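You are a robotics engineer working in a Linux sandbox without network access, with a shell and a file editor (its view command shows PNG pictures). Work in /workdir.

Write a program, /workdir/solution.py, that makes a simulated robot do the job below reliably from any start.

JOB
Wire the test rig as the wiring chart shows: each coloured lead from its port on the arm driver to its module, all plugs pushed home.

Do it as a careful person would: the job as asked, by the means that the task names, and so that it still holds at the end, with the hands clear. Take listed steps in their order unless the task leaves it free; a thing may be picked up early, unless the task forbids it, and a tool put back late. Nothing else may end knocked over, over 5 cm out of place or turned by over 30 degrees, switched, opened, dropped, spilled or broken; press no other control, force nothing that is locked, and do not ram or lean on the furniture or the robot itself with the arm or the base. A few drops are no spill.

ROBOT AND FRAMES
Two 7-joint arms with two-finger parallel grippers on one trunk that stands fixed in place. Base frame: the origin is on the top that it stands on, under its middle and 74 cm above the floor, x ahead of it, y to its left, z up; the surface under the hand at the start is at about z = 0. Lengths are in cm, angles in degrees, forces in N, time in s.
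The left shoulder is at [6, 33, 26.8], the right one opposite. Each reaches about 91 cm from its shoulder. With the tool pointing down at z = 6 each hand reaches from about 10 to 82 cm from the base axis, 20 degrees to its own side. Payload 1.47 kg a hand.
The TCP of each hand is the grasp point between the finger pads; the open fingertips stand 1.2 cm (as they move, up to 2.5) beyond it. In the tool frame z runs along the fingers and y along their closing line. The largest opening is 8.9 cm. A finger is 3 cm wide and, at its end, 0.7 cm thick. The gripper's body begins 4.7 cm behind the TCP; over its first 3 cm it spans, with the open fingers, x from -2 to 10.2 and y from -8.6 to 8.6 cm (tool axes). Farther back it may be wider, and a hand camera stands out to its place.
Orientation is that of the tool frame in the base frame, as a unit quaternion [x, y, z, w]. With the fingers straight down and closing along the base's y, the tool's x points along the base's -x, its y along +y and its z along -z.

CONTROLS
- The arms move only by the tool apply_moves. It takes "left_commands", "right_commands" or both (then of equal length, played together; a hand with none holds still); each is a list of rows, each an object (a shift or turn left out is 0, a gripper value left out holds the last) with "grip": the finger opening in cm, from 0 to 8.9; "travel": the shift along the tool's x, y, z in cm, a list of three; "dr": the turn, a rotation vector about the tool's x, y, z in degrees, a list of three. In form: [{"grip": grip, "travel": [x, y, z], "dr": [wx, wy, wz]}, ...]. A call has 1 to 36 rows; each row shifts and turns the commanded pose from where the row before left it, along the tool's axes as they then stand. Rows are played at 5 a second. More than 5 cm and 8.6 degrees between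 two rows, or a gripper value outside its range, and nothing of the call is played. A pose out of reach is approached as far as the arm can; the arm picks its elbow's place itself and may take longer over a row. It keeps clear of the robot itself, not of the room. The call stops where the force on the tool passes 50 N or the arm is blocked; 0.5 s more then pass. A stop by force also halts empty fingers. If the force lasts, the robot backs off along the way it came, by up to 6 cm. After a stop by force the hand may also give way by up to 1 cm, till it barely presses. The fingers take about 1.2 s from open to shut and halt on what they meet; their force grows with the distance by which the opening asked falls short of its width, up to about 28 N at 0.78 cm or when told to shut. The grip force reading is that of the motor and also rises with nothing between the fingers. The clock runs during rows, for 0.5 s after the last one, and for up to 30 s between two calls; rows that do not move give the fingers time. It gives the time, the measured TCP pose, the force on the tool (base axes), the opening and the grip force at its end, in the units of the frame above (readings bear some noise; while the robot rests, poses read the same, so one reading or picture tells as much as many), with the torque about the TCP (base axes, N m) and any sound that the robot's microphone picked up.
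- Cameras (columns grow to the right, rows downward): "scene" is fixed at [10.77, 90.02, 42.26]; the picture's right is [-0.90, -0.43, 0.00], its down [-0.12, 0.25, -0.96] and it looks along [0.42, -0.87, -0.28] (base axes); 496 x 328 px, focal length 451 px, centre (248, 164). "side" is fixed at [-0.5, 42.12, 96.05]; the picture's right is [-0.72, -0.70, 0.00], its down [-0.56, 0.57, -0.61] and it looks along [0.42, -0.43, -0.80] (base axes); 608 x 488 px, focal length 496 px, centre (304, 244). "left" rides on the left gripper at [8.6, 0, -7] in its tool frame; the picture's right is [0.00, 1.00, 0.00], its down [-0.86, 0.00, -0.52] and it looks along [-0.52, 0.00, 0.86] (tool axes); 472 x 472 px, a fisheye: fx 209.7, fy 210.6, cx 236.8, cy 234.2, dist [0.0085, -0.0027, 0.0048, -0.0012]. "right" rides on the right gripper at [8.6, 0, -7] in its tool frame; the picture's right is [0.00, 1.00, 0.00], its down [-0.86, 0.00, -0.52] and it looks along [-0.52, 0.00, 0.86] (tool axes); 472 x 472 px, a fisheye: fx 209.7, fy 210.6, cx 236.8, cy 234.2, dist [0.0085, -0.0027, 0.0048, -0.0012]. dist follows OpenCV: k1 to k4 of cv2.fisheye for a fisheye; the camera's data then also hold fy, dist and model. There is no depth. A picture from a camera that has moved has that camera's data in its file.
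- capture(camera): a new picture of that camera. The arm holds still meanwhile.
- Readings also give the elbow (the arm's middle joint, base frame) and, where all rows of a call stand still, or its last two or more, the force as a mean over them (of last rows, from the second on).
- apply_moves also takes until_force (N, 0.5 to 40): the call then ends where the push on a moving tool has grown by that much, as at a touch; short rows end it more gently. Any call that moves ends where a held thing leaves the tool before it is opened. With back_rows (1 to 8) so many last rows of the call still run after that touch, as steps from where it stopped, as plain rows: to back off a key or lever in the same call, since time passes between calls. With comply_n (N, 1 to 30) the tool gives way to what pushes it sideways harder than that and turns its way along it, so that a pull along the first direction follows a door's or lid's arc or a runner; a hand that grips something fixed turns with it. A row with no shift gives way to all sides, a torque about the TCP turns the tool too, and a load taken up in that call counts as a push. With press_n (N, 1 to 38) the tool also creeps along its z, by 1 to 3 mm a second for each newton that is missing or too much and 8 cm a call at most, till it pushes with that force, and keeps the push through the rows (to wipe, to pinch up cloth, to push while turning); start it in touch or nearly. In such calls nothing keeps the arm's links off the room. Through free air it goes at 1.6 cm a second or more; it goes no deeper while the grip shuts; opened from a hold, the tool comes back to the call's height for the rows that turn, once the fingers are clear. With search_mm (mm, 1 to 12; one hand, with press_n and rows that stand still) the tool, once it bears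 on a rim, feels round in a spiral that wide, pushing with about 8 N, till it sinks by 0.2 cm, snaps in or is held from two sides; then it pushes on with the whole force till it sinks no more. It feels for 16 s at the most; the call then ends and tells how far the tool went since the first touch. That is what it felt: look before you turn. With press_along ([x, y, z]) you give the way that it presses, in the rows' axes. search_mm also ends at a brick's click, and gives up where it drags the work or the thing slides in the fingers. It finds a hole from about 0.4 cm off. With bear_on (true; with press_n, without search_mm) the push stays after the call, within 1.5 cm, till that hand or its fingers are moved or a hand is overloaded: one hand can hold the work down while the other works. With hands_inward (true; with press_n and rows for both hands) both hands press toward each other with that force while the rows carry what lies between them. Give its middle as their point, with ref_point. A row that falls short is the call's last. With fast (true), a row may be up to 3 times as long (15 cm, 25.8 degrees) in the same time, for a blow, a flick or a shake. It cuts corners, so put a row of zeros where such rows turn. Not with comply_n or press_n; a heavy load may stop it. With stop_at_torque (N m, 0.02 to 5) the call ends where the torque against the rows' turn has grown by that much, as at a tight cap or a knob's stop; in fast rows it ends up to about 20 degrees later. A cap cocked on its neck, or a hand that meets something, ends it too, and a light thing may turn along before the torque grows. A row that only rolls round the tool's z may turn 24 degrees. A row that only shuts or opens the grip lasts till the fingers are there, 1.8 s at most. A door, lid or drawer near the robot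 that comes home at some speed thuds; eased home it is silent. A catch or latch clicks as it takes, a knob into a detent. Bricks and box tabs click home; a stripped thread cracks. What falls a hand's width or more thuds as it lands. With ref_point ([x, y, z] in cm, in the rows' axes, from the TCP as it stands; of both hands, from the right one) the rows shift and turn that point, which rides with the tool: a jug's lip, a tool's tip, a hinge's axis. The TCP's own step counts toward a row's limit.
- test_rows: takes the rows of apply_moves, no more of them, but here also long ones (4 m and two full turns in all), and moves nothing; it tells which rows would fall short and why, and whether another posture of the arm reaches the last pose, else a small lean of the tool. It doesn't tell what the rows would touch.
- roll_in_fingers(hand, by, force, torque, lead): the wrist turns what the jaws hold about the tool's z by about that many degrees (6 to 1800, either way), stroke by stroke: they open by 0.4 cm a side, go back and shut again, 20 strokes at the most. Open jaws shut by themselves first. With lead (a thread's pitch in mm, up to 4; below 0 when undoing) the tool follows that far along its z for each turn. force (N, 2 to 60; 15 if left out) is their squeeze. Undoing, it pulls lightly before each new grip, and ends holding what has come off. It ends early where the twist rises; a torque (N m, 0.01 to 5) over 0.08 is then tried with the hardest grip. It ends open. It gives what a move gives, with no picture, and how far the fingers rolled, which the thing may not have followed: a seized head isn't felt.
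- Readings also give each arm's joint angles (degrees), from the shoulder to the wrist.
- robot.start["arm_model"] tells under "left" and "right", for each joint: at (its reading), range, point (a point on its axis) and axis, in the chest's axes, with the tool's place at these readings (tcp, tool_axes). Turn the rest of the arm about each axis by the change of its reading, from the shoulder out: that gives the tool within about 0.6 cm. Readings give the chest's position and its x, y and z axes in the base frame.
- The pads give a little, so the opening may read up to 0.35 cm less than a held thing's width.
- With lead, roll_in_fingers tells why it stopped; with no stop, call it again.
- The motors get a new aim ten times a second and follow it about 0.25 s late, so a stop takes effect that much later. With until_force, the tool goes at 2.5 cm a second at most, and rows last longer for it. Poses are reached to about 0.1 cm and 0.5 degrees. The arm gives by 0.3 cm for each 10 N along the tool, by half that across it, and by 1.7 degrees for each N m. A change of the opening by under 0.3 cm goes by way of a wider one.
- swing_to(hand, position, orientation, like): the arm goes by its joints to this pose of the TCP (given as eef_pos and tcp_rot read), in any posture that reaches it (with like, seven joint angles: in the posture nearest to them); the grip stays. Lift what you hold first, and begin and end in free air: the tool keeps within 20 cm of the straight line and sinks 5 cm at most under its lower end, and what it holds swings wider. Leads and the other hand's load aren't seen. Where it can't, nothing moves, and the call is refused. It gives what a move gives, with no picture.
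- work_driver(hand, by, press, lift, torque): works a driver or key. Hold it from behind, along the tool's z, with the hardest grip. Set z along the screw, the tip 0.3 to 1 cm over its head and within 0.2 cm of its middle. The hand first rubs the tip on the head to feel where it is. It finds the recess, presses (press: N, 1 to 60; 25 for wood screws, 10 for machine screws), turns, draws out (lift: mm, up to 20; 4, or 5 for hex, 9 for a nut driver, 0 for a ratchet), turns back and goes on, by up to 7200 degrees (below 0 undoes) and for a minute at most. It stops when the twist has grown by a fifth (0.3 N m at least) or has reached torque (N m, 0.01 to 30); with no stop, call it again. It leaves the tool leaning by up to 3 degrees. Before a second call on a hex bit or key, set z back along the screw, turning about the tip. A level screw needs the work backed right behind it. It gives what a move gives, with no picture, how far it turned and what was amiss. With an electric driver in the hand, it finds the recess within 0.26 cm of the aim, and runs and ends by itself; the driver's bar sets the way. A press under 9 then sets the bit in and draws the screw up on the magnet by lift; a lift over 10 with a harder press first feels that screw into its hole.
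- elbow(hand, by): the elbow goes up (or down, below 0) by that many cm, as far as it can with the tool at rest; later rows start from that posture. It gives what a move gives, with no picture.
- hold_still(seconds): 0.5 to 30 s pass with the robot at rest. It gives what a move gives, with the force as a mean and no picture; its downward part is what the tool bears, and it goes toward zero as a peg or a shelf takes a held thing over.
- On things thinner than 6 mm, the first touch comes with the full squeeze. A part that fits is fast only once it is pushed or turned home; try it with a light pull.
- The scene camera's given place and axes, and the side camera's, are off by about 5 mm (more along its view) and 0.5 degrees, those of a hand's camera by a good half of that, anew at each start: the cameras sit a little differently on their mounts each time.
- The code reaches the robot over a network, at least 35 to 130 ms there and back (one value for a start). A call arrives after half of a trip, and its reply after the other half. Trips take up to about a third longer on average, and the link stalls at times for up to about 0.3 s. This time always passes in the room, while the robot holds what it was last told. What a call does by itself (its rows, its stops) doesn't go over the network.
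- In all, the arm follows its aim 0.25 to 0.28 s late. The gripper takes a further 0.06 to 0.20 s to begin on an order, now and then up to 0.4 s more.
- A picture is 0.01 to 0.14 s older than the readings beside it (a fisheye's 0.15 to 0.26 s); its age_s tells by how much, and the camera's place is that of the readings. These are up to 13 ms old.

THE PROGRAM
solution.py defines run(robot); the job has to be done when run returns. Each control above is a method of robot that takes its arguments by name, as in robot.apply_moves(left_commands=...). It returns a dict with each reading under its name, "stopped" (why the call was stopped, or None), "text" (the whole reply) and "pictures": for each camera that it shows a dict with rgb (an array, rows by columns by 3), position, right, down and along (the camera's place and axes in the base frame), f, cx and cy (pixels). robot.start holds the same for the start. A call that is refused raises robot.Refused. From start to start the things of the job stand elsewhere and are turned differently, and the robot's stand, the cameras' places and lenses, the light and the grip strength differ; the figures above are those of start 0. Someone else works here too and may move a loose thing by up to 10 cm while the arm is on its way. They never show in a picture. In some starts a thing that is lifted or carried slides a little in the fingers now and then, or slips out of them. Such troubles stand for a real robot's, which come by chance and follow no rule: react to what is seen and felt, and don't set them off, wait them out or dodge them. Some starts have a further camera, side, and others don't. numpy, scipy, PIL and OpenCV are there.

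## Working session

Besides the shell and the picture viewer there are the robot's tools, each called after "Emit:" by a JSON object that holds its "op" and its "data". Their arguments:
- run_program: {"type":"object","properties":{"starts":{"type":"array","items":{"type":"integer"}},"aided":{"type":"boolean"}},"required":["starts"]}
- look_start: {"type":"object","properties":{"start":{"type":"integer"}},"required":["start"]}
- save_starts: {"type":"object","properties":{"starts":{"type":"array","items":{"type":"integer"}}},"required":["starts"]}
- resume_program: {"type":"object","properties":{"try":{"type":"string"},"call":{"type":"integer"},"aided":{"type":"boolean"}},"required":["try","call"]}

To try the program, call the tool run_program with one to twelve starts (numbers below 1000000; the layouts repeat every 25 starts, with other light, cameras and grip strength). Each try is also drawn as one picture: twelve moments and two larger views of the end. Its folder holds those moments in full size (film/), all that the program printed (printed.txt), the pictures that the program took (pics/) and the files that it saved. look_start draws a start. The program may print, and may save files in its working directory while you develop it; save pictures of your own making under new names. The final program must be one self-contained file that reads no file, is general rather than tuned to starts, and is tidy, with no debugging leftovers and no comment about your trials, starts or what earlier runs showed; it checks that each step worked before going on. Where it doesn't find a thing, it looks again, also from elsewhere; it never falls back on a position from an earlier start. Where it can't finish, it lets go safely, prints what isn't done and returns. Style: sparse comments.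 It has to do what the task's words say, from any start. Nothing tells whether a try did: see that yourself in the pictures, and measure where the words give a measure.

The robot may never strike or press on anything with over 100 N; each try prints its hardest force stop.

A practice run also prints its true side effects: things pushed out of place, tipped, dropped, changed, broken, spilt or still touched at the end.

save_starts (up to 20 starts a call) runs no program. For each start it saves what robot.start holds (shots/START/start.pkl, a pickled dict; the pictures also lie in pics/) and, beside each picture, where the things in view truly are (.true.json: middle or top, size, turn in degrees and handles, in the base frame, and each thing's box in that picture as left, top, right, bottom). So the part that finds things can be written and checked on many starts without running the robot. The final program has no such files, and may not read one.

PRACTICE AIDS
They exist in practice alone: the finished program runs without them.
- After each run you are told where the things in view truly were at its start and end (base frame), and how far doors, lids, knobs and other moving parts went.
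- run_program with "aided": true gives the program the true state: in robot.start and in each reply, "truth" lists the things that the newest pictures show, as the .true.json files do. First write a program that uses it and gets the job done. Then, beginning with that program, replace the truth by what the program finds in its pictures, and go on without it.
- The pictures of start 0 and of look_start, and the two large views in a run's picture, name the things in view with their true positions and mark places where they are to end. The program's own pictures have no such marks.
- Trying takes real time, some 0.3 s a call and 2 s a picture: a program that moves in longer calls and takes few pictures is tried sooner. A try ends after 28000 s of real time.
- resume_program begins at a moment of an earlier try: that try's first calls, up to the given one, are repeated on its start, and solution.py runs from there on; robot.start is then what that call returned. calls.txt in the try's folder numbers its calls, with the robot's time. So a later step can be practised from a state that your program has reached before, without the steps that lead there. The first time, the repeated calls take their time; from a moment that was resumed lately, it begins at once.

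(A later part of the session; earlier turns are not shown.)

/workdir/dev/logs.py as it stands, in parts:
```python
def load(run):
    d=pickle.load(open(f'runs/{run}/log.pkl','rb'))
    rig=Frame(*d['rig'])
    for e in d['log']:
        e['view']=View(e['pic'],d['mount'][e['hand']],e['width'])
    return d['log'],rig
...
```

```bash
cd /workdir; cat src/d_bench.py src/e_hand.py
```

```text
class Plug:
    def __init__(self, pose, socket=None, quality=1.):
        self.pose, self.socket, self.quality = pose, socket, quality
        self.middle, self.tail = pose.out([[-BODY / 2, 0, 0], [-TAIL, 0, 0]])

    @cached_property
    def balls(self):
        """Centres and radii of balls that fill the plug."""
        return np.c_[self.pose.out(np.outer([-0.6, -1.2, -1.8, -2.4, -3.5], [1, 0, 0])), [HALF] * 4 + [0.4]]


def span(path):
    return np.linalg.norm(np.diff(path, axis=-2), axis=-1).sum(-1)


def resample(path):
    along = np.r_[0, np.cumsum(np.linalg.norm(np.diff(path, axis=0), axis=1))]
    return np.column_stack([np.interp(np.linspace(0, along[-1], KNOTS), along, x) for x in path.T])


def crossings(a, b):
    """Indices of the segments of path a and of path b that cross as seen from above."""
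    def straddles(p, q):
        d = np.diff(p, axis=0)
        side = np.outer(d[:, 0], q[:, 1]) - np.outer(d[:, 1], q[:, 0]) > (d[:, 0] * p[1:, 1] - d[:, 1] * p[1:, 0])[:, None]
        return side[:, 1:] != side[:, :-1]
    return np.nonzero(straddles(a, b) & straddles(b, a).T)


class Bench:
    """The leads before the rig, carved out of several views; all in the rig's frame.

    plugs[colour] holds the plugs found, wires[colour] points along the wire from the first of them on.
    """
    RES, LOW, SHAPE = np.array([0.25, 0.25, 0.3]), np.array([-42, -44, 0.2]), (168, 353, 24)

    def __init__(self, views, rig):
        self.views, self.rig = views, rig
        cells = np.indices(self.SHAPE, np.int16).reshape(3, -1).T
        least, count = np.ones(len(cells), np.float32), np.zeros(len(cells), np.int16)
        shares = np.zeros((len(cells), len(HUES)), np.float32)
        for view in views:
            blurred = cv2.GaussianBlur(np.dstack(list(view.colours.values())), (5, 5), 0.8)
            seen = view.sample(rig.out(self.where(cells)), np.where(view.clear[..., None], blurred, np.float32(99)))
            total = seen @ np.ones(len(HUES), np.float32)
            cells, least, shares, count, seen, total = (a[total > 0.15] for a in (cells, least, shares, count, seen, total))
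            shown = total < 1.5
            least, shares, count = np.minimum(least, total), shares + seen * shown[:, None], count + shown
        cells, least, shares, count = (a[count >= 2] for a in (cells, least, shares, count))
        self.plugs, self.wires = {}, {}
        for colour, share in zip(HUES, shares.T):
            own = (share > 0.33 * shares.sum(1)) & (share > 0.7)
            score = np.zeros(self.SHAPE, np.float32)
            score[tuple(cells.T)] = np.where(own, least * np.minimum(share / count + 0.3, 1), 0.02)
            self.plugs[colour] = self.find_plugs(colour, score > 0.25)
            self.wires[colour] = self.trace(self.plugs[colour], score)
        self.sort_crossings()

    @property
    def complete(self):
        return all(len(self.plugs[c]) == 2 and abs(span(self.wires[c]) - LENGTH) < 4 for c in HUES)

    def where(self, cells):
        return self.LOW + cells * self.RES

    def find_plugs(self, colour, filled):
        cells = np.argwhere(filled)
        points = self.where(cells)
        found = []
        for s in range(len(SOCKETS)):
            home = Frame(socket_at(s))
            if (abs(home.into(points) - [-BODY / 2, 0, 0]) < [BODY / 2, HALF, HALF]).all(1).sum() > 200:
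                pose, overlap = fit_plug(self.views, colour, self.rig * home, (0.5, 0, 0, 0, 0, 0))
                if overlap and np.median(overlap) > 0.72:
                    found.append(Plug(self.rig.inv() * pose, s, np.median(overlap)))
        ball = np.linalg.norm((np.moveaxis(np.indices((5, 5, 3)), 0, -1) - [2, 2, 1]) * self.RES, axis=-1) < 0.62
        names = ndi.label(ndi.binary_erosion(filled, ball, mask=filled), np.ones((3, 3, 3)))[0][tuple(cells.T)]
        blobs = [points[names == n] for n in range(1, names.max(initial=0) + 1)]
        for blob in sorted(blobs, key=lambda b: abs(np.log(len(b) / 200)) + (abs(b[0, 1]) > RIG_HALF + 3)):
            for _ in range(3):
                for plug in found:
                    blob = blob[~(abs(plug.pose.into(blob) - [-2, 0, 0]) < [2.8, 1.2, 1.6]).all(1)]
                if not 12 < len(blob) < 2000 or sum(p.quality > 0.85 or p.socket is not None for p in found) > 1:
                    break
                apart = np.linalg.norm(blob - blob.mean(0), axis=1)
                part = np.linalg.norm(blob - blob[apart.argmax()], axis=1) < (2.6 if apart.max() > 2.2 else 9)
                plug = self.fit_loose(colour, blob[part], points)
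                if plug and all(np.linalg.norm(p.middle - plug.middle) > 1.4 for p in found):
                    found.append(plug)
                blob = blob[~part]
        return sorted(found, key=lambda p: (p.socket is None, -p.quality))[:2]

    def fit_loose(self, colour, core, points):
        middle = core.mean(0)
        wire = points[abs(np.linalg.norm(points - middle, axis=1) - 3.8) < 0.8] - middle
        if len(wire) < 5:
            return None
        along = np.linalg.svd((core - middle)[:, :2], full_matrices=False)[2][0]
        yaw = np.degrees(np.arctan2(along[1], along[0])) + 180 * ((wire[:, :2] @ along).mean() > 0)
        best = Plug(Frame(), None, 0.)
        for by in (0, 180, 60, 300, 120, 240):
            guess = self.rig * flat(*middle[:2], yaw + by, max(HALF, middle[2] - 0.3)) * flat(BODY / 2, 0, 0)
            pose, overlap = fit_plug(self.views, colour, guess, (0.5, 0.5, 0.2, 15, 4, 4))
            plug = Plug(self.rig.inv() * pose, None, np.median(overlap) if len(overlap) > 1 else 0.)
            if plug.quality > best.quality and plug.middle[2] > 0.4:
                best = plug
            if best.quality > 0.86 or by == 180 and not 0.5 < best.quality < 0.8:
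                break
        return best if best.quality > 0.72 else None

    def trace(self, plugs, score):
        """The cheapest way over the colour's cells from one plug's tail to the other's, or as far as it leads."""
        top, weight = score.max(2).ravel(), (score ** 4).reshape(-1, self.SHAPE[2]) + 1e-12
        index = np.arange(top.size).reshape(self.SHAPE[:2])
        spots = self.where(np.c_[(*np.divmod(index.ravel(), self.SHAPE[1]), weight @ np.arange(self.SHAPE[2]) / weight.sum(1))])
        toll = np.where(top > 0.1, 1 / (top + 0.1) ** 2, np.where(top > 0, 25, 200))
        for plug in plugs:
            body = flat(*plug.middle[:2], plug.pose.yaw).into(spots)
            toll[(abs(body[:, :2]) < [2, 1.2]).all(1) & (spots[:, 2] < plug.middle[2] + 2)] = 200
        links = [(index[:-1], index[1:], 1), (index[:, :-1], index[:, 1:], 1),
                 (index[:-1, :-1], index[1:, 1:], 1.41), (index[:-1, 1:], index[1:, :-1], 1.41)]
        a, b, far = np.hstack([np.reshape(np.broadcast_arrays(*link), (3, -1)) for link in links])
        a, b = a.astype(int), b.astype(int)
        graph = csr_matrix(((toll[a] + toll[b]) * far / 2, (a, b)), (top.size, top.size))

        def way(first, last=None):
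            cost, before = dijkstra(graph, False, first, True)
            if last is None:
                rest = np.flatnonzero(before >= 0)
                steps = dijkstra(csr_matrix((np.ones(len(rest)), (before[rest], rest)), graph.shape), True, first)
                last = np.argmax(8 * steps - cost)
            path = [last]
            while path[-1] != first:
                path.append(before[path[-1]])
            return path[::-1]

        ends = [np.argmin(np.linalg.norm((spots - p.tail)[:, :2], axis=1)) for p in plugs]
        path = way(*ends) if ends else way(way(np.argmax(top * (abs(spots[:, 1]) < RIG_HALF)))[-1])
        if len(path) < 10:
            return None if len(plugs) < 2 else resample(np.array([p.tail for p in plugs]))
        points, sure = spots[path], top[path] > 0.3
        sure[[0, -1]] = True
        for k, plug in zip((0, -1), plugs):
            points[k] = plug.tail
        points[:, 2] = ndi.median_filter(np.interp(range(len(path)), np.flatnonzero(sure), points[sure, 2]), 7, mode='nearest')
        return resample(ndi.gaussian_filter1d(points, 1.5, axis=0, mode='nearest'))

    def sort_crossings(self):
        """Where two wires cross at about one height, the one whose colour shows there lies on top."""
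        for pair in itertools.combinations([c for c in HUES if self.wires[c] is not None], 2):
            wires = [self.wires[c] for c in pair]
            for knots in zip(*crossings(*wires)):
                near = [w[max(k - 1, 0):k + 3] for w, k in zip(wires, knots)]
                if abs(near[0][:, 2].mean() - near[1][:, 2].mean()) < 0.7:
                    lines = [self.rig.out(resample(n)) for n in near]
                    shown = [sum(v.sample(line, v.colours[c]).min() for v in self.views if v.shows(line).all())
                             for c, line in zip(pair, lines)]
                    upper, lower = near if shown[0] > shown[1] else near[::-1]
                    lower[:, 2] = max(WIRE, min(lower[:, 2].mean(), upper[:, 2].mean() - 2 * WIRE))
                    upper[:, 2] = np.maximum(upper[:, 2], lower[0, 2] + 2 * WIRE)


FLIP = np.diag([-1., 1., -1.])
TIPS = 2.47  # how far the nearly shut fingertips stand beyond the TCP


class Hand:
    """One arm. Its pose is x, y, z, yaw, pitch, with the fingers straight down and the camera behind at 0, 0."""

    def __init__(self, robot, name):
        self.robot, self.name = robot, name
        self.side = 1 if name == 'left' else -1
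        self.mount = np.zeros(6)
        self.yaw = 0.
        self.sounds = ''
        self.read(robot.start)

    def read(self, reply):
        axes = Rot.from_quat(reply[self.name + '_tcp_rot']).as_matrix() @ FLIP
        self.frame = Frame(reply[self.name + '_eef_pos'], axes)
        self.yaw += wrap(self.frame.yaw - self.yaw)
        self.force = np.array(reply.get(self.name + '_mean force', reply[self.name + '_contact_force']))
        self.width = reply[self.name + '_width']
        self.sounds += ''.join(line for line in reply['text'].splitlines() if line.startswith('heard'))
        self.stopped = reply['stopped']

    @property
    def pose(self):
        return np.array([*self.frame.o, self.yaw, self.frame.pitch])

    def rows(self, poses, step=4.5):
        """Rows that lead from the measured pose through poses, each with the yaw that it ends at."""
        rows, last, frame = [], self.pose, self.frame
        for pose in map(np.array, poses):
            change = pose - last
            n = int(np.ceil(max(np.linalg.norm(change[:3]) / step, np.hypot(*change[3:]) / 7, 1e-6)))
            for k in range(1, n + 1):
                p = last + change * k / n
                to = Frame(p[:3], turn(*p[3:]))
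                d = frame.inv() * to
                rows.append({'travel': (FLIP @ d.o).tolist(),
                             'dr': (FLIP @ Rot.from_matrix(d.A).as_rotvec(degrees=True)).tolist()})
                frame = to
            last = pose
        return rows

    def play(self, rows, **options):
        for i in range(0, len(rows), 18):
            self.read(self.robot.apply_moves(**{self.name + '_commands': rows[i:i + 18]}, **options))
            if self.stopped:
                return False
        return True

    def move(self, *poses, step=4.5, grip=None, **options):
        rows = self.rows(poses, step)
        if grip is not None:
            rows[0]['grip'] = grip
        return self.play(rows, **options)

    def settle(self, pose, within=0.04):
        for _ in range(3):
            miss = np.array(pose) - self.pose
            if np.linalg.norm(miss[:3]) < within and abs(miss[3:]).max() < 0.6 or not self.move(pose):
                break

    def grip(self, opening):
        self.play([{'grip': opening}])

    def rest(self, seconds=0.5):
        self.read(self.robot.hold_still(seconds=seconds))

    def look(self):
        self.rest()
        return View(self.robot.capture(camera=self.name)['pictures'][self.name], self.mount, self.width)
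```

```bash
cd /workdir; cat dev/exp4.py dev/hook.py dev/lib.py dev/logs.py dev/layouts.py; cat /tmp/b.py
```

```text
def run(robot):
    H={n:Hand(robot,n) for n in('left','right')}
    L,R=H.values()
    def J(h,t=''): print('%.1f/%.1f'%(time.time()-T0,h.reply['clock']),t,h.name,h.pose,np.round(h.reply[h.name+'_joint angles']),h.force,h.width)
    def up(h): h.read(robot.elbow(hand=h.name,by=20))
    R.move([36,-48,32,0,0]);J(R)
    S=[]
    def scene(t):
        L.rest();S.append((t,robot.capture(camera='scene')['pictures']['scene'],L.frame.o,L.frame.A,L.width))
    sc=robot.start['pictures']['scene'];a=np.array(sc['along']);p=np.array(sc['position'])+40*a;yaw=np.degrees(np.arctan2(a[1],a[0]))+180;print(p,yaw)
    L.move([*p,yaw,16],grip=2.6);J(L);scene('front')
    L.move([*p,yaw-90,0]);J(L);scene('side')
    L.move([38,12,27,0,0],grip=8.9);up(L)
    rig,sc=find_rig(L.look());print(rig.o,rig.yaw,sc)
    def at(x,y,z,yaw=0,pitch=0): return [*rig.out([x,y,z]),rig.yaw+yaw,pitch]
    V=[];h=L;TAG[0]='cal'
    for p in [(-7,19,9,10,15),(-7,8,10,40,0),(-7,-4,10,-30,0),(-6,-20,9,0,15)]:
        h.move(at(*p));J(h);V.append(h.look())
    for reach in (1.4,0.6,0.3):
        rig,g=adjust(rig,V,[L.mount],reach)
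    print('rig',rig.o,rig.yaw,g,L.mount)
    def survey():
        TAG[0]='survey';vs=[];L.move([*L.pose[:2],16,L.yaw,0],grip=8.9)
        for p in [(-13,-20,16,0,-15),(-1,-5,16,0,-15),(-14,7,16,0,-15),(-2,19,16,15,-15)]:
            L.move(at(*p));vs.append(L.look())
        J(L);b=Bench(vs,rig);TAG[0]=''
        for c in HUES: print('  ',c,[(p.socket,p.pose.o,round(p.pose.yaw),round(p.pose.pitch),round(p.quality,2)) for p in b.plugs[c]])
        return b
    b=survey()
    L.move(at(-8,-3,12,0,0),grip=2.6);up(L)
    for x,yaw in [(-2,0),(-2.7,40),(-3.3,40),(-3.9,40),(-4.5,40),(-2.7,20),(-3.2,20)]:
        L.move(at(x,-3,8,yaw));L.move(at(x,-3,2.8,yaw),step=0.4,until_force=3)
        print('touch',x,yaw,rig.into(L.frame.o),L.force,bool(L.stopped));L.move(at(x,-3,8,yaw))
    # wire grasp
    k=int(np.argmax([p.pose.o[0] for p in b.plugs['blue']]));W=b.wires['blue'][::-1 if k else 1];print(W[:12].T)
    g=W[5];d=W[3]-W[7];yaw=np.degrees(np.arctan2(d[1],d[0]))
    L.move(at(*g[:2],9,yaw),grip=1.8);L.look()
    L.move(at(*g[:2],3.5,yaw));L.move(at(*g[:2],2.3,yaw),step=0.2,until_force=3);J(L,'down')
    L.move(L.pose+[0,0,0.08,0,0]);L.grip(0);J(L,'shut');L.look()
    L.move(L.pose+[0,0,1,0,0]);J(L,'lift');L.look()
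    L.move(at(g[0]-5,g[1]+2,L.pose[2],0),step=1,until_force=5);J(L,'tug');L.look()
    L.move(L.pose-[0,0,0.8,0,0]);L.grip(1.8);L.move(L.pose+[0,0,8,0,0])
    b=survey()
    def job(b,colour,key,s,back,lean,press):
        p=max([p for p in b.plugs[colour] if p.socket is None],key=key);P=rig*flat(*p.pose.o[:2],p.pose.yaw,0.8)
        def grasp(P):
            tip=P.out([-back,0,0]);tip[2]=0.5 if not lean else 0.2+1.5*np.sin(np.radians(lean))
            return np.array([*(tip+turn(P.yaw,lean)@[0,0,TIPS]),P.yaw,lean])
        L.move([*L.pose[:2],14,L.yaw,0],grasp(P)*[1,1,0,1,1]+[0,0,14,0,0],grasp(P)+[0,0,5.5,0,0],grip=3.2)
        P,ov=fit_plug([L.look()],colour,P,(0.3,0.3,0,5,0,0));print('pre',rig.into(P.o),P.yaw,ov)
        L.move(grasp(P)+[0,0,1.5,0,0],grip=2.8);L.move(grasp(P),step=0.5,until_force=4);J(L,'down');print(L.pose-grasp(P))
        L.grip(0);G=L.frame.inv()*P;print('G',G.o,G.yaw,G.pitch);G=Frame(G.o,turn(0,G.pitch))
        def inhand(v,G,sp):
            Q,ov=fit_plug([v],colour,h.frame*G,sp,held=True);G=h.frame.inv()*Q;print('  inhand',G.o,'%.1f %.1f'%(G.yaw,G.pitch),np.array(ov),h.width);return G
        v=L.look();G=inhand(v,G,(0.3,0.1,0,0,0,0));inhand(v,G,(0.3,0.1,0.3,0,5,0))
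        def hp(out,dz=0):
            F=rig*Frame(socket_at(s,out)+[0,0,dz])*G.inv();return [*F.o,F.yaw,F.pitch]
        L.move(L.pose+[0,0,7,0,0],hp(6,4),hp(2.5),step=3);J(L,'carried')
        v=L.look();inhand(v,G,(0.3,0.1,0.3,0,5,0))
        L.move(hp(1.3));L.settle(hp(1.3),0.06);J(L,'aligned')
        L.play([{'grip':0}]*4,press_n=press,search_mm=4,press_along=[-1,0,0] if not lean else list(FLIP@L.frame.A.T@rig.A[:,0]));J(L,'pressed')
        print('   at',rig.into((L.frame*G).o)-socket_at(s));L.grip(2.6);J(L,'open');L.move(L.pose+[-0.2,0,7,0,0])
    job(b,'yellow',lambda p:-p.pose.o[1],6,2.9,15,18)
    job(b,'blue',lambda p:p.pose.o[1],1,1.95,0,18)
    b=survey()
    pickle.dump(dict(log=LOG,S=S,rig=(rig.o,rig.A),mount={n:h.mount for n,h in H.items()}),open('log.pkl','wb'))

import pickle,time,sys
np.set_printoptions(precision=2,suppress=True,linewidth=200)
LOG=[];TAG=[''];T0=time.time()
def look(self):
    self.rest()
    r=self.robot.capture(camera=self.name)
    LOG.append(dict(pic=r['pictures'][self.name],hand=self.name,width=self.width,pose=self.pose,frame=(self.frame.o,self.frame.A),tag=TAG[0] or sys._getframe(1).f_code.co_name,truth=r.get('truth'),mount=self.mount.copy(),clock=self.reply['clock']))
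    return View(r['pictures'][self.name],self.mount,self.width)
Hand.look=look
_read=Hand.read
def read(self,reply):
    _read(self,reply);self.reply=reply
    ex=[l for l in reply['text'].splitlines() if not l.startswith(('left_','right_','clock','chest','left joints','right joints','stops so far')) and l.strip()]
    if ex: print('      #',reply['clock'],self.name,[e[:170] for e in ex],self.pose,np.round(reply[self.name+'_joint angles']))
Hand.read=read
import glob,pickle,sys,time,json
sys.path.insert(0,'dev')
exec(''.join(open(f).read() for f in sorted(glob.glob('src/[a-y]_*.py'))))
from mont import mont
np.set_printoptions(precision=3,suppress=True,linewidth=160)
def tint(v):
    o=np.zeros(v.rgb.shape,np.float32)
    for n,c in zip(HUES,[(0,0,255),(0,255,255),(0,255,0),(255,100,0)]): o+=v.colours[n][...,None]*c
    o[v.clear==0]=o[v.clear==0]*0.5+v.rgb[v.clear==0][...,::-1]*0.3+40
    return np.clip(o,0,255).astype(np.uint8)
BGR={'red':(0,0,255),'yellow':(0,200,220),'green':(0,170,0),'blue':(255,100,0)}
def topview(b,k=9,wires=None):
    xs=np.arange(3,-40,-1/k);ys=np.arange(42,-42,-1/k)
    ims=[];
    P=b.rig.out(grid(xs,ys,0.3))
    acc=np.zeros((len(xs),len(ys),3));w=np.zeros((len(xs),len(ys)))+1e-9
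    for v in b.views:
        d=np.linalg.norm(P-v.pose().o,axis=-1);ww=v.shows(P)*(20/d)**30
        acc+=v.sample(P,v.rgb)[...,::-1]*ww[...,None];w+=ww
    im=(acc/w[...,None]*0.5+110).astype(np.uint8)
    px=lambda p:(int((42-p[1])*k),int((3-p[0])*k))
    for c in HUES:
        W=b.wires[c]
        if W is not None:
            for i in range(len(W)-1): cv2.line(im,px(W[i]),px(W[i+1]),BGR[c],1+int(W[i,2]>0.55)+int(W[i,2]>1.5)+int(W[i,2]>3))
        for p in b.plugs[c]:
            q=p.pose.out([[0,.8,0],[0.9,0,0],[0,-.8,0],[-3,-.8,0],[-3,.8,0]])
            cv2.polylines(im,[np.array([px(a) for a in q])],True,BGR[c],2 if p.socket is not None else 1)
    for y in SOCKETS: cv2.circle(im,px((0.5,y)),3,(0,0,0),-1)
    return im
def show(b):
    for c in HUES:
        W=b.wires[c]
        print('  %-6s'%c,' | '.join('%s (%.2f %.2f %.2f) y%.0f p%.0f q%.2f'%(p.socket,*p.pose.o,p.pose.yaw,p.pose.pitch,p.quality) for p in b.plugs[c]),'L=%.1f'%np.linalg.norm(np.diff(W,axis=0),axis=1).sum() if W is not None else '')
def load(run):
    d=pickle.load(open(f'runs/{run}/log.pkl','rb'))
    rig=Frame(*d['rig'])
    for e in d['log']:
        e['view']=View(e['pic'],d['mount'][e['hand']],e['width'])
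    return d['log'],rig
def surveys(log,tag='survey'):
    out=[];cur=[]
    for e in log:
        if e['tag']==tag: cur.append(e)
        if cur and (e['tag']!=tag or len(cur)==4): out.append(cur);cur=[]
    return out
import json,glob,numpy as np
def layout(s):
    th={}
    for f in glob.glob(f'shots/{s}/pics/*.true.json'):
        for t in json.load(open(f))['things']:
            th[(t['name'],tuple(t['centre']))]=t
    return list(th.values())
if __name__=='__main__':
    names=set()
    for s in range(25):
        L=layout(s);names|={t['name'] for t in L}
        o=''
        for c in('green','blue','yellow','red'):
            P=sorted([t for t in L if t['name']==c+' plug'],key=lambda t:-t['centre'][1])
            o+=' | '+c[0]+' '+' '.join('(%4.1f,%5.1f)'%tuple(p['centre'][:2]) for p in P)+' %3d'%(P[0]['yaw']+90)
        print('%2d'%s,o)
    print(names)
exec(open('dev/lib.py').read())
from math import comb
B=pickle.load(open('/tmp/B.pkl','rb'))
t=np.linspace(0,1,40);BE=np.array([comb(5,k)*t**k*(1-t)**(5-k) for k in range(6)]).T
def drape(a,b,h,w,bias):
    ba,bb=-a.pose.A[:,0],-b.pose.A[:,0];ch=b.tail-a.tail;ch[2]=0;al=ch/np.linalg.norm(ch)
    aw=ba+bb+[-bias,0,0];aw[2]=0;aw/=np.linalg.norm(aw);m=(a.tail+b.tail)/2
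    base=BE@np.array([a.tail,a.tail+h*ba,m-w*al,m+w*al,b.tail+h*bb,b.tail]);bulge=np.outer(BE[:,2]+BE[:,3],aw)
    ds=np.arange(0,32,4.);d=np.interp(LENGTH,span(base+ds[:,None,None]*bulge),ds)
    return resample(base+d*bulge)
D=[]
for b in B:
    for c,(ps,W) in b.items():
        if len(ps)==2 and abs(span(W)-38)<1:
            ps=[Plug(Frame(o,A),s) for o,A,s in ps]
            if not any(np.abs(W-d[2]).max()<1 or np.abs(W[::-1]-d[2]).max()<1 for d in D): D.append((*ps,W,c))
def err(h,w,bias):
    return [np.linalg.norm((drape(a,b,h,w,bias)[:,None]-W)[...,:2],axis=-1).min(0).max() for a,b,W,c in D]
R=sorted((np.mean(np.square(err(h,w,bi))),h,w,bi) for h in(2,4,6,8) for w in(3,5,6,7,9) for bi in(0,0.5))
print(R[:6]);
for (a,b,W,c),e in zip(D,err(*R[0][1:])): print(c,a.socket,b.socket,'%.1f %.1f'%(np.linalg.norm(a.tail-b.tail),e))
```

```bash
cd /workdir; python3 dev/layouts.py; ls runs runs/010_start15 runs/010_start15/film; cat runs/010_start15/printed.txt | tail -70 | cut -c1-260
```

```text
 0  | g (36.6, 28.3) (38.3, 21.3)  14 | b (31.9, 13.6) (32.1,  6.4)   2 | y (39.4,  6.4) (39.3, -0.8)  -1 | r (36.9,-14.1) (34.3,-20.8) -21
 1  | g (39.2, 28.5) (38.3, 21.3)  -7 | b (34.4, 16.1) (34.8,  8.9)   3 | y (33.2,  4.9) (35.3, -2.1)  17 | r (32.2,-12.8) (28.9,-19.3) -37
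 2  | g (25.7, 28.9) (28.5, 22.2)  23 | b (39.1, 20.7) (39.8, 13.6)   5 | y (38.1,  1.9) (39.6, -5.1)  12 | r (30.4,-13.0) (33.9,-19.3)  29
 3  | g (34.3, 35.5) (35.4, 28.4)   9 | b (45.2, 29.6) (42.0, 23.1) -26 | y (42.4,  8.9) (40.7,  1.9) -13 | r (41.2, -2.9) (40.6,-10.1)  -5
 4  | g (35.8, 32.8) (33.6, 26.0) -18 | b (41.4, 19.2) (38.6, 12.5) -23 | y (38.6,  5.4) (40.8, -1.5)  19 | r (34.0, -8.8) (30.7,-15.3) -26
 5  | g (30.8, 20.9) (30.9, 13.7)   1 | b (38.0, 13.2) (37.1,  6.1)  -7 | y (36.0,  0.3) (34.6, -6.7) -12 | r (39.0,-14.4) (38.5,-21.6)  -4
 6  | g (41.3, 28.9) (40.2, 21.7) -10 | b (40.1, 16.0) (39.5,  8.9)  -5 | y (44.9,  0.7) (42.9, -6.2) -16 | r (31.1,  0.5) (28.7, -6.3) -18
 7  | g (39.3, 38.6) (35.4, 32.6) -33 | b (45.2, 20.7) (42.6, 14.0) -22 | y (43.0,  6.8) (39.4,  0.6) -31 | r (44.6,-10.6) (45.5,-17.7)   7
 8  | g (38.5, 20.7) (36.8, 13.5)   1 | b (36.7, 24.3) (38.8, 17.4)   5 | y (37.3,  4.6) (37.5, -2.6)   2 | r (28.4, -8.6) (26.5,-15.6) -15
 9  | g (38.3, 31.5) (38.1, 24.3)  -2 | b (28.8, 13.2) (30.5,  6.2)  14 | y (37.3,  6.2) (39.6, -0.6)  18 | r (21.7,  0.8) (23.8, -6.1)  17
10  | g (37.5, 30.9) (35.6, 24.0) -15 | b (39.4, 18.9) (38.4, 11.8)  -8 | y (30.0,  1.1) (33.2, -5.4)  26 | r (23.8, -7.5) (25.2,-14.6)  11
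11  | g (38.9, 28.9) (39.5, 21.7)   5 | b (34.3, 18.0) (33.5, 10.9)  -6 | y (38.5,  6.2) (39.7, -0.9)  10 | r (38.3, -8.4) (39.3,-15.6)   9
12  | g (34.2, 34.1) (35.5, 27.2)  12 | b (39.6, 21.5) (35.6, 15.5) -32 | y (34.5,  0.4) (38.5, -5.7)  29 | r (38.9,-14.2) (35.4,-20.5) -22
13  | g (20.0, 21.7) (22.5, 14.8)  12 | b (31.1, 17.0) (30.1,  9.9)  -8 | y (29.6,  4.2) (32.5, -2.4)  24 | r (24.0, -6.9) (28.4,-12.7)  37
14  | g (32.9, 37.5) (36.0, 31.0)  25 | b (31.6, 21.0) (30.3, 13.9) -11 | y (35.7,  9.3) (34.1,  2.3) -13 | r (32.5, -5.8) (31.2,-12.9) -10
15  | g (36.3, 38.5) (38.8, 31.7)  20 | b (41.6, 23.4) (45.2, 17.2)  33 | y (37.0, 10.3) (39.2,  3.1)  19 | r (37.6, -9.0) (40.7,-15.5)  26
16  | g (43.0, 35.8) (42.4, 28.6)  -5 | b (34.6, 13.2) (35.6,  6.0)   8 | y (40.3,  1.5) (41.1, -5.5)  12 | r (40.3,-14.6) (38.2,-21.5) -18
17  | g (37.4, 33.9) (36.8, 26.7)  -5 | b (34.0, 19.8) (37.2, 13.4)  26 | y (34.5,  0.9) (37.7, -5.6)  26 | r (31.4,-13.8) (33.1,-20.9)  13
18  | g (26.4, 31.9) (30.3, 25.7)  31 | b (34.0, 19.2) (29.4, 13.3) -37 | y (24.2,  5.6) (25.9, -0.1)  22 | r (27.7, -7.3) (24.9,-13.8) -24
19  | g (37.2, 29.8) (38.6, 22.7)  11 | b (29.1,  7.8) (29.7,  0.6)   7 | y (37.1,  3.9) (39.7, -2.8)  21 | r (36.5, -8.3) (32.2,-14.1) -36
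20  | g (27.4, 28.8) (30.9, 22.6)  26 | b (31.4, 15.2) (28.0,  8.7) -29 | y (36.1,  6.5) (36.0, -0.7)   0 | r (33.4, -9.5) (35.7,-16.3)  19
21  | g (35.1, 37.5) (38.7, 31.2)  30 | b (38.8, 17.6) (42.7, 11.5)  33 | y (38.6,  5.7) (37.7, -0.8)   5 | r (37.1, -8.1) (33.2,-14.0) -31
22  | g (35.2, 41.3) (33.5, 34.3) -14 | b (34.4, 16.8) (36.5,  9.9)  18 | y (43.3, 16.2) (43.8,  9.0)   4 | r (34.1,  4.0) (35.7, -3.0)  13
23  | g (26.1, 30.1) (28.6, 23.3)  20 | b (37.2, 20.8) (34.7, 14.0) -20 | y (31.9,  2.6) (29.4, -4.1) -20 | r (35.1,-15.4) (37.9,-22.0)  23
24  | g (37.0, 35.2) (36.7, 28.0)  -3 | b (32.9, 15.5) (33.7,  8.4)   6 | y (29.5,  3.3) (32.5, -3.3)  25 | r (32.2,-11.7) (35.8,-17.9)  30
{'yellow plug', 'folded red t-shirt', 'green plug', 'rubber pad', 'clamp plate', 'thumb nut', 'yellow lead', 'green lead', 'red lead', 'vacuum pump', 'red plug', 'blue lead', 'blue plug'}
runs:
003_start0
004_start0
005_start0
006_start11
006_start2
007_start11
008_start11
009_start15
010_start15

runs/010_start15:
calls.txt
film
film.png
log.pkl
pics
printed.txt
solution.py

runs/010_start15/film:
00_0s.png
01_14s.png
02_27s.png
03_46s.png
04_63s.png
05_80s.png
06_90s.png
07_108s.png
08_124s.png
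09_158s.png
10_176s.png
11_206s.png
      # 12.9 left ['left hand out of reach, approached as far as the arm can: row 1 (row 1: the arm is stretched; short by 1.3 cm and 6.0 degrees)'] [ 30.29 -25.81  35.23 203.94  13.24] [ 60.  49.   9.  25.   7. 107.  92.]
8.6/12.9  left [ 30.29 -25.81  35.23 203.94  13.24] [ 60.  49.   9.  25.   7. 107.  92.] [-0.4 -0.1 -0.3] 2.6
      # 22.4 left ['left hand out of reach, approached as far as the arm can: row 1'] [38.45 11.9  27.02 -0.23 -0.11] [  30.  -17.    2.  128.    1.   70. -148.]
[47.39 11.82  0.  ] 0.0 0.7784631848335266
19.7/26.2  left [40.3  30.87  9.09  9.59 14.78] [  12.  -17.  -10.  165.  -19.   18. -151.] [ 0.2 -0.5  0.1] 8.87
23.4/29.9  left [40.51 19.9   9.89 40.24 -0.12] [  20.   -7.    1.  148.    0.   38. -120.] [ 0.3 -0.9 -0.8] 8.87
27.4/34.0  left [ 40.36   7.89  10.01 -30.16   0.02] [  28.    3.    8.  136.   -1.   40. -173.] [-0.5  0.   0.4] 8.87
30.8/37.0  left [41.23 -8.3   8.96 -0.12 14.82] [  46.   20.    6.  119.  -24.   35. -109.] [-0.3 -0.2 -0.1] 8.87
rig [47.53 12.04  0.  ] 0.0560783006927749 [17] [ 0.33  0.03  0.28 -0.14 -0.19 -0.13]
48.8/52.1  left [ 45.39  31.25  15.9   15.06 -15.3 ] [   6.    2.   -5.  125.    4.   68. -167.] [0.02 0.04 0.08] 8.87
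   red [(None, array([ -5.43, -26.92,   0.85]), 26, 2, np.float64(0.91)), (None, array([ -8.55, -20.45,   0.82]), 26, 1, np.float64(0.91))]
   yellow [(None, array([-6.85, -8.57,  0.82]), 14, 0, np.float64(0.94)), (None, array([-9.03, -1.17,  0.9 ]), 19, 0, np.float64(0.92))]
   green [(None, array([-7.25, 20.2 ,  0.83]), 21, 0, np.float64(0.94)), (None, array([-9.76, 26.99,  0.81]), 21, -1, np.float64(0.91))]
   blue [(None, array([-1.  ,  6.05,  0.96]), 34, 1, np.float64(0.91)), (None, array([-4.59, 12.21,  0.92]), 33, 1, np.float64(0.91))]
      # 64.3 left ['left hand out of reach, approached as far as the arm can: row 1'] [39.44  8.75 12.16  0.23  0.11] [  22.   -2.   13.  138.    1.   44. -144.]
touch -2 0 [-1.9  -3.02  2.79] [-0.4  0.3  0.1] False
      # 74.4 left ["stopped in row 9 (left hand): the force on the tool changed by as much as was asked; the commanded pose now lies on the row's line, as far along as the tool got"] [44.89  9.    5.29 40.13  0.11] [  26.   14.    5.  131.   -2.   34. -106.]
touch -2.7 40 [-2.64 -3.03  5.29] [-0.5 -0.4  1. ] True
      # 79.5 left ["stopped in row 12 (left hand): the force on the tool changed by as much as was asked; the commanded pose now lies on the row's line, as far along as the tool got"] [44.36  8.93  3.95 39.88  0.07] [  26.   16.    6.  132.   -3.   32. -106.]
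touch -3.3 40 [-3.17 -3.1   3.95] [-0.4  0.6  0. ] True
      # 84.8 left ["stopped in row 14 (left hand): the force on the tool changed by as much as was asked; the commanded pose now lies on the row's line, as far along as the tool got"] [43.69  8.96  3.22 39.99  0.07] [  26.   16.    6.  134.   -4.   30. -105.]
touch -3.9 40 [-3.84 -3.07  3.22] [-1.3 -0.2 -0.1] True
touch -4.5 40 [-4.62 -3.02  2.86] [-0.2  0.1 -0.3] False
      # 96.2 left ["stopped in row 13 (left hand): the force on the tool changed by as much as was asked; the commanded pose now lies on the row's line, as far along as the tool got"] [44.88  9.12  2.75 20.15  0.34] [  22.   18.    9.  132.   -6.   30. -124.]
touch -2.7 20 [-2.65 -2.91  2.75] [-0.9 -0.5  0.7] True
touch -3.2 20 [-3.27 -2.95  2.83] [-0.1 -0.3  0.7] False
[[ -4.64  -5.17  -5.69  -6.21  -6.73  -7.25  -7.78  -8.32  -8.85  -9.37  -9.87 -10.41]
 [  3.64   3.3    2.96   2.61   2.27   1.92   1.58   1.26   0.93   0.57   0.19  -0.13]
 [  0.84   0.75   0.67   0.58   0.51   0.45   0.4    0.37   0.37   0.36   0.29   0.23]]
      # 108.1 left ["stopped in row 6 (left hand): the force on the tool changed by as much as was asked; the commanded pose now lies on the row's line, as far along as the tool got"] [40.24 14.08  2.54 32.88  0.15] [  19.    9.   10.  146.   -4.   25. -115.]
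94.2/108.1 down left [40.24 14.08  2.54 32.88  0.15] [  19.    9.   10.  146.   -4.   25. -115.] [-0.1 -0.6  0.2] 1.84
96.5/110.4 shut left [40.32 14.03  2.62 32.88 -0.08] [  19.    9.   10.  145.   -4.   26. -115.] [-0.25 -0.4  -0.42] 0.38
101.5/112.4 lift left [40.24 14.07  3.65 32.88  0.11] [  18.    7.   10.  145.   -3.   27. -116.] [ 0.5  0.  -0.3] 0.31
110.2/116.4 tug left [35.31 15.92  3.6  -0.23  0.11] [  17.   -1.   13.  156.    0.   25. -150.] [ 0.2  0.1 -0.5] 0.31
130.9/135.1  left [ 45.32  31.11  16.1   14.57 -14.85] [  -0.    1.    1.  125.    4.   68. -167.] [ 0.   -0.05 -0.08] 8.87
   red [(None, array([ -8.55, -20.42,   0.87]), 26, 1, np.float64(0.92)), (None, array([ -5.43, -26.89,   0.88]), 26, 1, np.float64(0.91))]
   yellow [(None, array([-6.83, -8.59,  0.8 ]), 14, 0, np.float64(0.95)), (None, array([-9.1 , -1.2 ,  0.87]), 18, 0, np.float64(0.93))]
   green [(None, array([-7.25, 20.2 ,  0.82]), 21, 0, np.float64(0.93)), (None, array([-9.74, 27.01,  0.79]), 21, 0, np.float64(0.92))]
   blue [(None, array([-4.57, 11.87,  0.87]), 16, 0, np.float64(0.93)), (None, array([-4.73,  3.85,  0.88]), -1, 1, np.float64(0.92))]
pre [-6.82 -8.53  0.8 ] 14.883808792974401 [np.float64(0.9611432406786579)]
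148.7/152.4 down left [37.35  2.56  3.15 14.72 14.96] [ 19.  15.  27. 139. -46.  28. -79.] [ 0.3  0.  -0.1] 2.86
[ 0.05 -0.03  0.18 -0.17 -0.04]
G [ 2.77  0.04 -3.18] 0.16107652707756917 -14.957418361570905
  inhand [ 2.77 -0.   -3.18] -0.0 -15.0 [0.93] 1.59
  inhand [ 2.48 -0.   -2.93] 0.0 -16.4 [0.94] 1.59
155.0/157.8 carried left [41.42 -3.55  6.3   0.25 14.82] [ 19.  20.  30. 126. -41.  32. -99.] [-0.2  0.2  0.3] 1.59
  inhand [ 2.55 -0.   -2.92] -0.0 -16.2 [0.94] 1.59
161.0/161.7 aligned left [42.74 -3.45  6.31 -0.15 14.82] [  18.   22.   29.  124.  -41.   33. -101.] [ 0.  -0.8 -0.1] 1.59
      # 165.2 left ['the left tool went since the first touch: [0.72, -0.04, 0.1]', 'heard: snap', 'stopped in row 4 (left hand): it sank and bears again, or is held from two sides; the commanded pose is now the measured one'] [44.13 -3.52  6.47 -0.24 12.97] [
165.7/165.2 pressed left [44.13 -3.52  6.47 -0.24 12.97] [  17.   24.   30.  121.  -39.   36. -105.] [-7.7   1.14  1.81] 1.59
   at [ 0.01 -0.02 -0.01]
166.5/166.4 open left [44.13 -3.53  6.47 -0.24 13.1 ] [  17.   24.   30.  121.  -39.   36. -105.] [-0.29  0.15  0.14] 2.59
pre [-4.55 11.95  0.8 ] 15.987223469292054 [np.float64(0.9605614991793365)]
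173.2/174.4 down left [41.1  23.37  2.97 16.21  0.11] [ -11.    5.   26.  151.   -5.   25. -145.] [ 0.   0.1 -0.2] 2.79
[ 0.01 -0.08  0.    0.22  0.11]
G [ 1.96  0.07 -2.16] -0.22434812954056293 -0.11351016147403144
  inhand [ 1.98  0.   -2.16] -0.0 -0.1 [0.95] 1.6
  inhand [ 1.97  0.   -2.18] -0.0 -1.3 [0.95] 1.6
180.5/179.3 carried left [43.16 27.54  6.28  0.11  0.23] [ -12.    0.   20.  148.   -0.   31. -171.] [ 0.2  0.  -0.7] 1.6
  inhand [ 2.06 -0.   -2.23] -0.0 2.0 [0.95] 1.6
187.8/184.0 aligned left [44.27 27.56  6.19  0.11  0.23] [ -12.    2.   20.  146.   -2.   32. -170.] [0.6 0.3 0.1] 1.6
      # 187.9 left ['the left tool went since the first touch: [0.69, 0.03, 0.12]', 'heard: snap', 'stopped in row 4 (left hand): it sank and bears again, or is held from two sides; the commanded pose is now the measured one'] [45.71 27.55  6.28 -0.13 -2.98] [
193.8/187.9 pressed left [45.71 27.55  6.28 -0.13 -2.98] [ -12.    6.   19.  140.   -2.   37. -171.] [-7.83 -0.37  2.7 ] 1.6
   at [ 0.06 -0.01  0.02]
195.3/189.1 open left [45.72 27.55  6.28 -0.13 -2.98] [ -12.    6.   19.  140.   -2.   37. -171.] [-0.34  0.07  0.08] 2.62
211.7/205.9  left [ 45.37  31.11  15.95  15.11 -14.91] [ -17.    2.   17.  125.    4.   68. -166.] [ 0.26 -0.06  0.18] 8.86
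   red [(None, array([ -8.55, -20.42,   0.86]), 25, 0, np.float64(0.92)), (None, array([ -5.44, -26.89,   0.87]), 26, 0, np.float64(0.91))]
   yellow [(6, array([  0.04, -15.5 ,   4.  ]), 0, 0, np.float64(0.89)), (None, array([-9.09, -0.89,  0.9 ]), 28, 1, np.float64(0.92))]
   green [(None, array([-7.25, 20.21,  0.82]), 21, 0, np.float64(0.94)), (None, array([-9.75, 27.03,  0.8 ]), 21, 0, np.float64(0.92))]
   blue [(1, array([ 0.07, 15.5 ,  4.  ]), 0, 0, np.float64(0.81)), (None, array([-4.42,  3.6 ,  0.89]), -8, 1, np.float64(0.91))]
```

View /workdir/start0/pics/000_side.png

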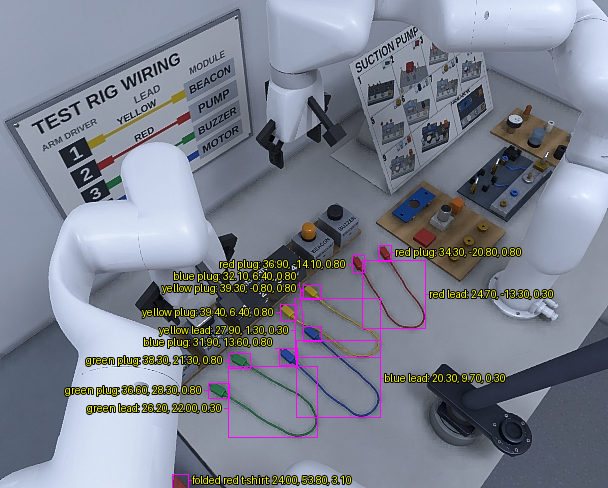

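View /workdir/runs/010_start15/film.png

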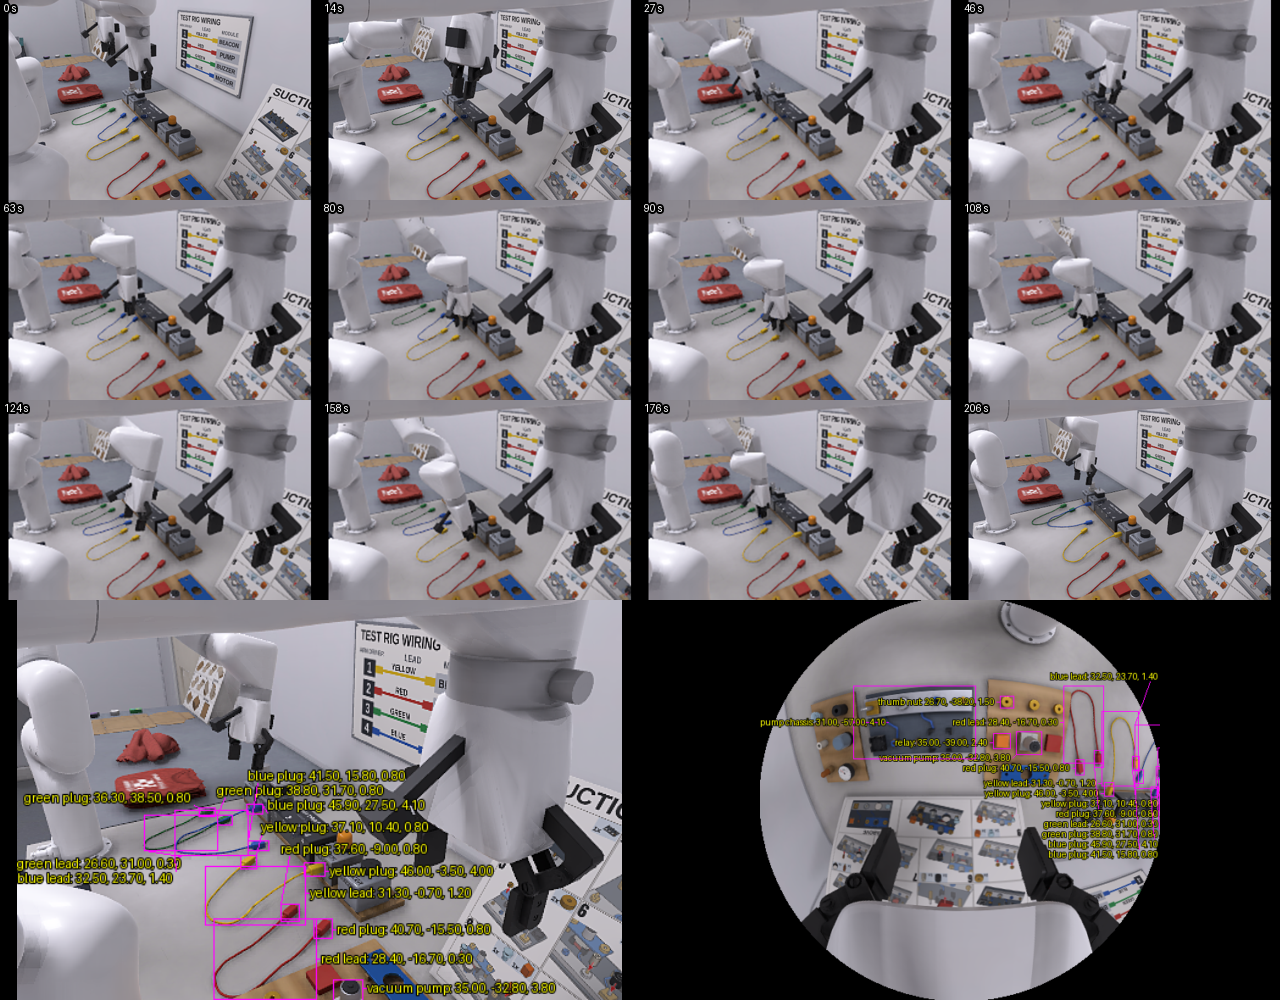

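```bash
cd /workdir; cat /tmp/a2.py; ls /tmp/*.py /tmp/*.pkl; cat dev/exp3.py; python3 -c "
import pickle
d=pickle.load(open('shots/0/start.pkl','rb'))
print(d.keys()); print(d['arm_model'])"
```

```text
exec(open('dev/lib.py').read());exec(open('dev/logs.py').read())
ims=[];B=[]
for run,ks in(('006_start11',(1,2,3,4,5,6,7)),('006_start2',(0,3,4)),('010_start15',(0,2))):
  log,rig=load(run)
  S=surveys(log)
  for k in ks:
    t=time.time();b=Bench([e["view"] for e in S[k]],rig);print(run,k,time.time()-t,b.complete);show(b);ims.append(topview(b,7))
    B.append({c:([(p.pose.o,p.pose.A,p.socket) for p in b.plugs[c]],b.wires[c]) for c in HUES})
cv2.imwrite('v/b.png',mont(ims,3));pickle.dump(B,open('/tmp/B.pkl','wb'))
/tmp/B.pkl
/tmp/a.py
/tmp/a2.py
/tmp/b.py
/tmp/t.py

def run(robot):
    H={n:Hand(robot,n) for n in('left','right')}
    L,R=H.values()
    def J(h,t=''): print('%.1f/%.1f'%(time.time()-T0,h.reply['clock']),t,h.name,h.pose,np.round(h.reply[h.name+'_joint angles']),h.reply[h.name+'_elbow'],h.reply.get(h.name+" joints allow a turn about the tool's z of"))
    def up(h):
        try: h.read(robot.elbow(hand=h.name,by=20));J(h,'   elbow')
        except robot.Refused as e: print('elbow refused',e)
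    def swing(h,p,like):
        try:
            h.read(robot.swing_to(hand=h.name,position=list(p[:3]),orientation=list(Rot.from_matrix(turn(*p[3:])@FLIP).as_quat()),like=like));J(h,'swing')
        except robot.Refused as e: print(e)
    J(L);J(R);up(L);up(R)
    R.move([40,-40,32,0,0]);J(R);up(R)
    S=[]
    def scene(t):
        L.rest();S.append((t,robot.capture(camera='scene')['pictures']['scene'],L.frame.o,L.frame.A,L.width))
    L.move([30,55,32,116,0],grip=2.6);J(L);scene('front');L.grip(1.6);scene('front');L.grip(8.9);scene('front')
    L.move([30,55,32,26,0],grip=2.6);J(L);scene('side')
    L.move([38,12,27,0,0],grip=8.9);J(L);up(L)
    rig,sc=find_rig(L.look());print(rig.o,rig.yaw,sc)
    def at(x,y,z,yaw=0,pitch=0): return [*rig.out([x,y,z]),rig.yaw+yaw,pitch]
    TAG[0]='chart'
    for p in [(42,0,27,0,55),(45,0,22,0,65),(50,0,24,0,60)]:
        L.move(p);J(L);L.look()
    L.move([38,12,27,0,0]);up(L)
    V=[];h=L;TAG[0]='cal'
    for p in [(-6,20,9,0,15),(-7,8,10,30,0),(-7,-4,10,-30,0),(-6,-20,9,0,15)]:
        h.move(at(*p));J(h);V.append(h.look())
    for reach in (1.4,0.6,0.3):
        rig,g=adjust(rig,V,[L.mount],reach)
    print('rig',rig.o,rig.yaw,g,L.mount)
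    TAG[0]='survey'
    for p in [(-12,-20,16,0,-15),(-1,-3,16,0,-15),(-14,9,16,0,-15),(-1,20,16,0,-15)]:
        L.move(at(*p));J(L);L.look()
    def probe(h):
        for y in range(-35,46,10):
            o=''
            for x in (18,22,26,32,46):
                o+=' |%d: '%x
                for yaw in (-60,0,60):
                    rows=h.rows([[x,y,12,yaw,0],[x,y,3,yaw,0]],step=30)
                    r=robot.test_rows(**{h.name+'_commands':rows})
                    t=r.get(h.name+' hand would fall short')
                    o+='.' if not t else ('a' if 'another posture' in t else 'X')
                    if t and yaw==0 and x in(18,46): E.append((x,y,t))
            print(h.name,y,o)
    E=[]
    L.move([36,12,16,0,0]);up(L);probe(L);J(L)
    L.move([36,12,30,0,0],[36,48,32,0,0]);J(L);up(L)
    R.move([36,0,30,0,0],[36,0,16,0,0]);J(R);up(R);probe(R)
    for e in E: print(e)
    pickle.dump(dict(log=LOG,S=S,rig=(rig.o,rig.A),mount={n:h.mount for n,h in H.items()}),open('log.pkl','wb'))
dict_keys(['stopped', 'text', 'clock', 'left_eef_pos', 'left_tcp_rot', 'left_contact_force', 'left_ft_torque', 'left_width', 'left_finger_force', 'left_joint angles', 'left_elbow', 'right_eef_pos', 'right_tcp_rot', 'right_contact_force', 'right_ft_torque', 'right_width', 'right_finger_force', 'right_joint angles', 'right_elbow', 'chest position', 'chest axes', 'pictures', 'arm_model'])
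{'left': {'at': [73.13, -42.54, -42.72, 128.37, -27.39, 86.07, -139.04], 'range': [[-175.0, 175.0], [-116.0, 118.0], [-175.0, 175.0], [-3.0, 181.0], [-175.0, 175.0], [-95.0, 178.0], [-175.0, 175.0]], 'point': [[6.0, 33.0, 0.0], [6.0, 33.0, 0.0], [0.25, 51.96, 21.59], [4.48, 50.27, 24.2], [33.0, 30.28, 28.74], [33.0, 30.28, 28.74], [38.75, 25.3, 19.05]], 'axis': [[0.0, 0.0, -1.0], [0.957, 0.2902, 0.0], [0.1962, -0.647, -0.7368], [0.558, 0.6916, -0.4587], [-0.754, 0.6534, 0.0679], [0.6549, 0.7557, 0.0004], [-0.0007, 0.0, 1.0]], 'slides': [False, False, False, False, False, False, False], 'tcp': [38.76, 25.3, 4.07], 'tool_axes': [[-1.0, -0.0009, -0.0007], [-0.0009, 1.0, 0.0], [0.0007, 0.0, -1.0]]}, 'right': {'at': [10.34, 5.96, 23.11, 91.52, -2.35, 82.99, -146.41], 'range': [[-175.0, 175.0], [-116.0, 118.0], [-175.0, 175.0], [-3.0, 181.0], [-175.0, 175.0], [-95.0, 178.0], [-175.0, 175.0]], 'point': [[6.0, -33.0, 0.0], [6.0, -33.0, 0.0], [8.99, -32.45, 29.15], [13.35, -29.57, 28.64], [42.62, -10.48, 32.15], [42.62, -10.48, 32.15], [48.95, -6.28, 22.46]], 'axis': [[0.0, 0.0, 1.0], [-0.1795, 0.9838, 0.0], [0.1022, 0.0186, 0.9946], [-0.5491, 0.8348, 0.0408], [0.8265, 0.5496, -0.1219], [-0.5537, 0.8327, 0.0], [0.0001, 0.0001, -1.0]], 'slides': [False, False, False, False, False, False, False], 'tcp': [48.95, -6.27, 7.48], 'tool_axes': [[-1.0, -0.0005, -0.0001], [-0.0005, 1.0, 0.0001], [0.0001, 0.0001, -1.0]]}}
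```

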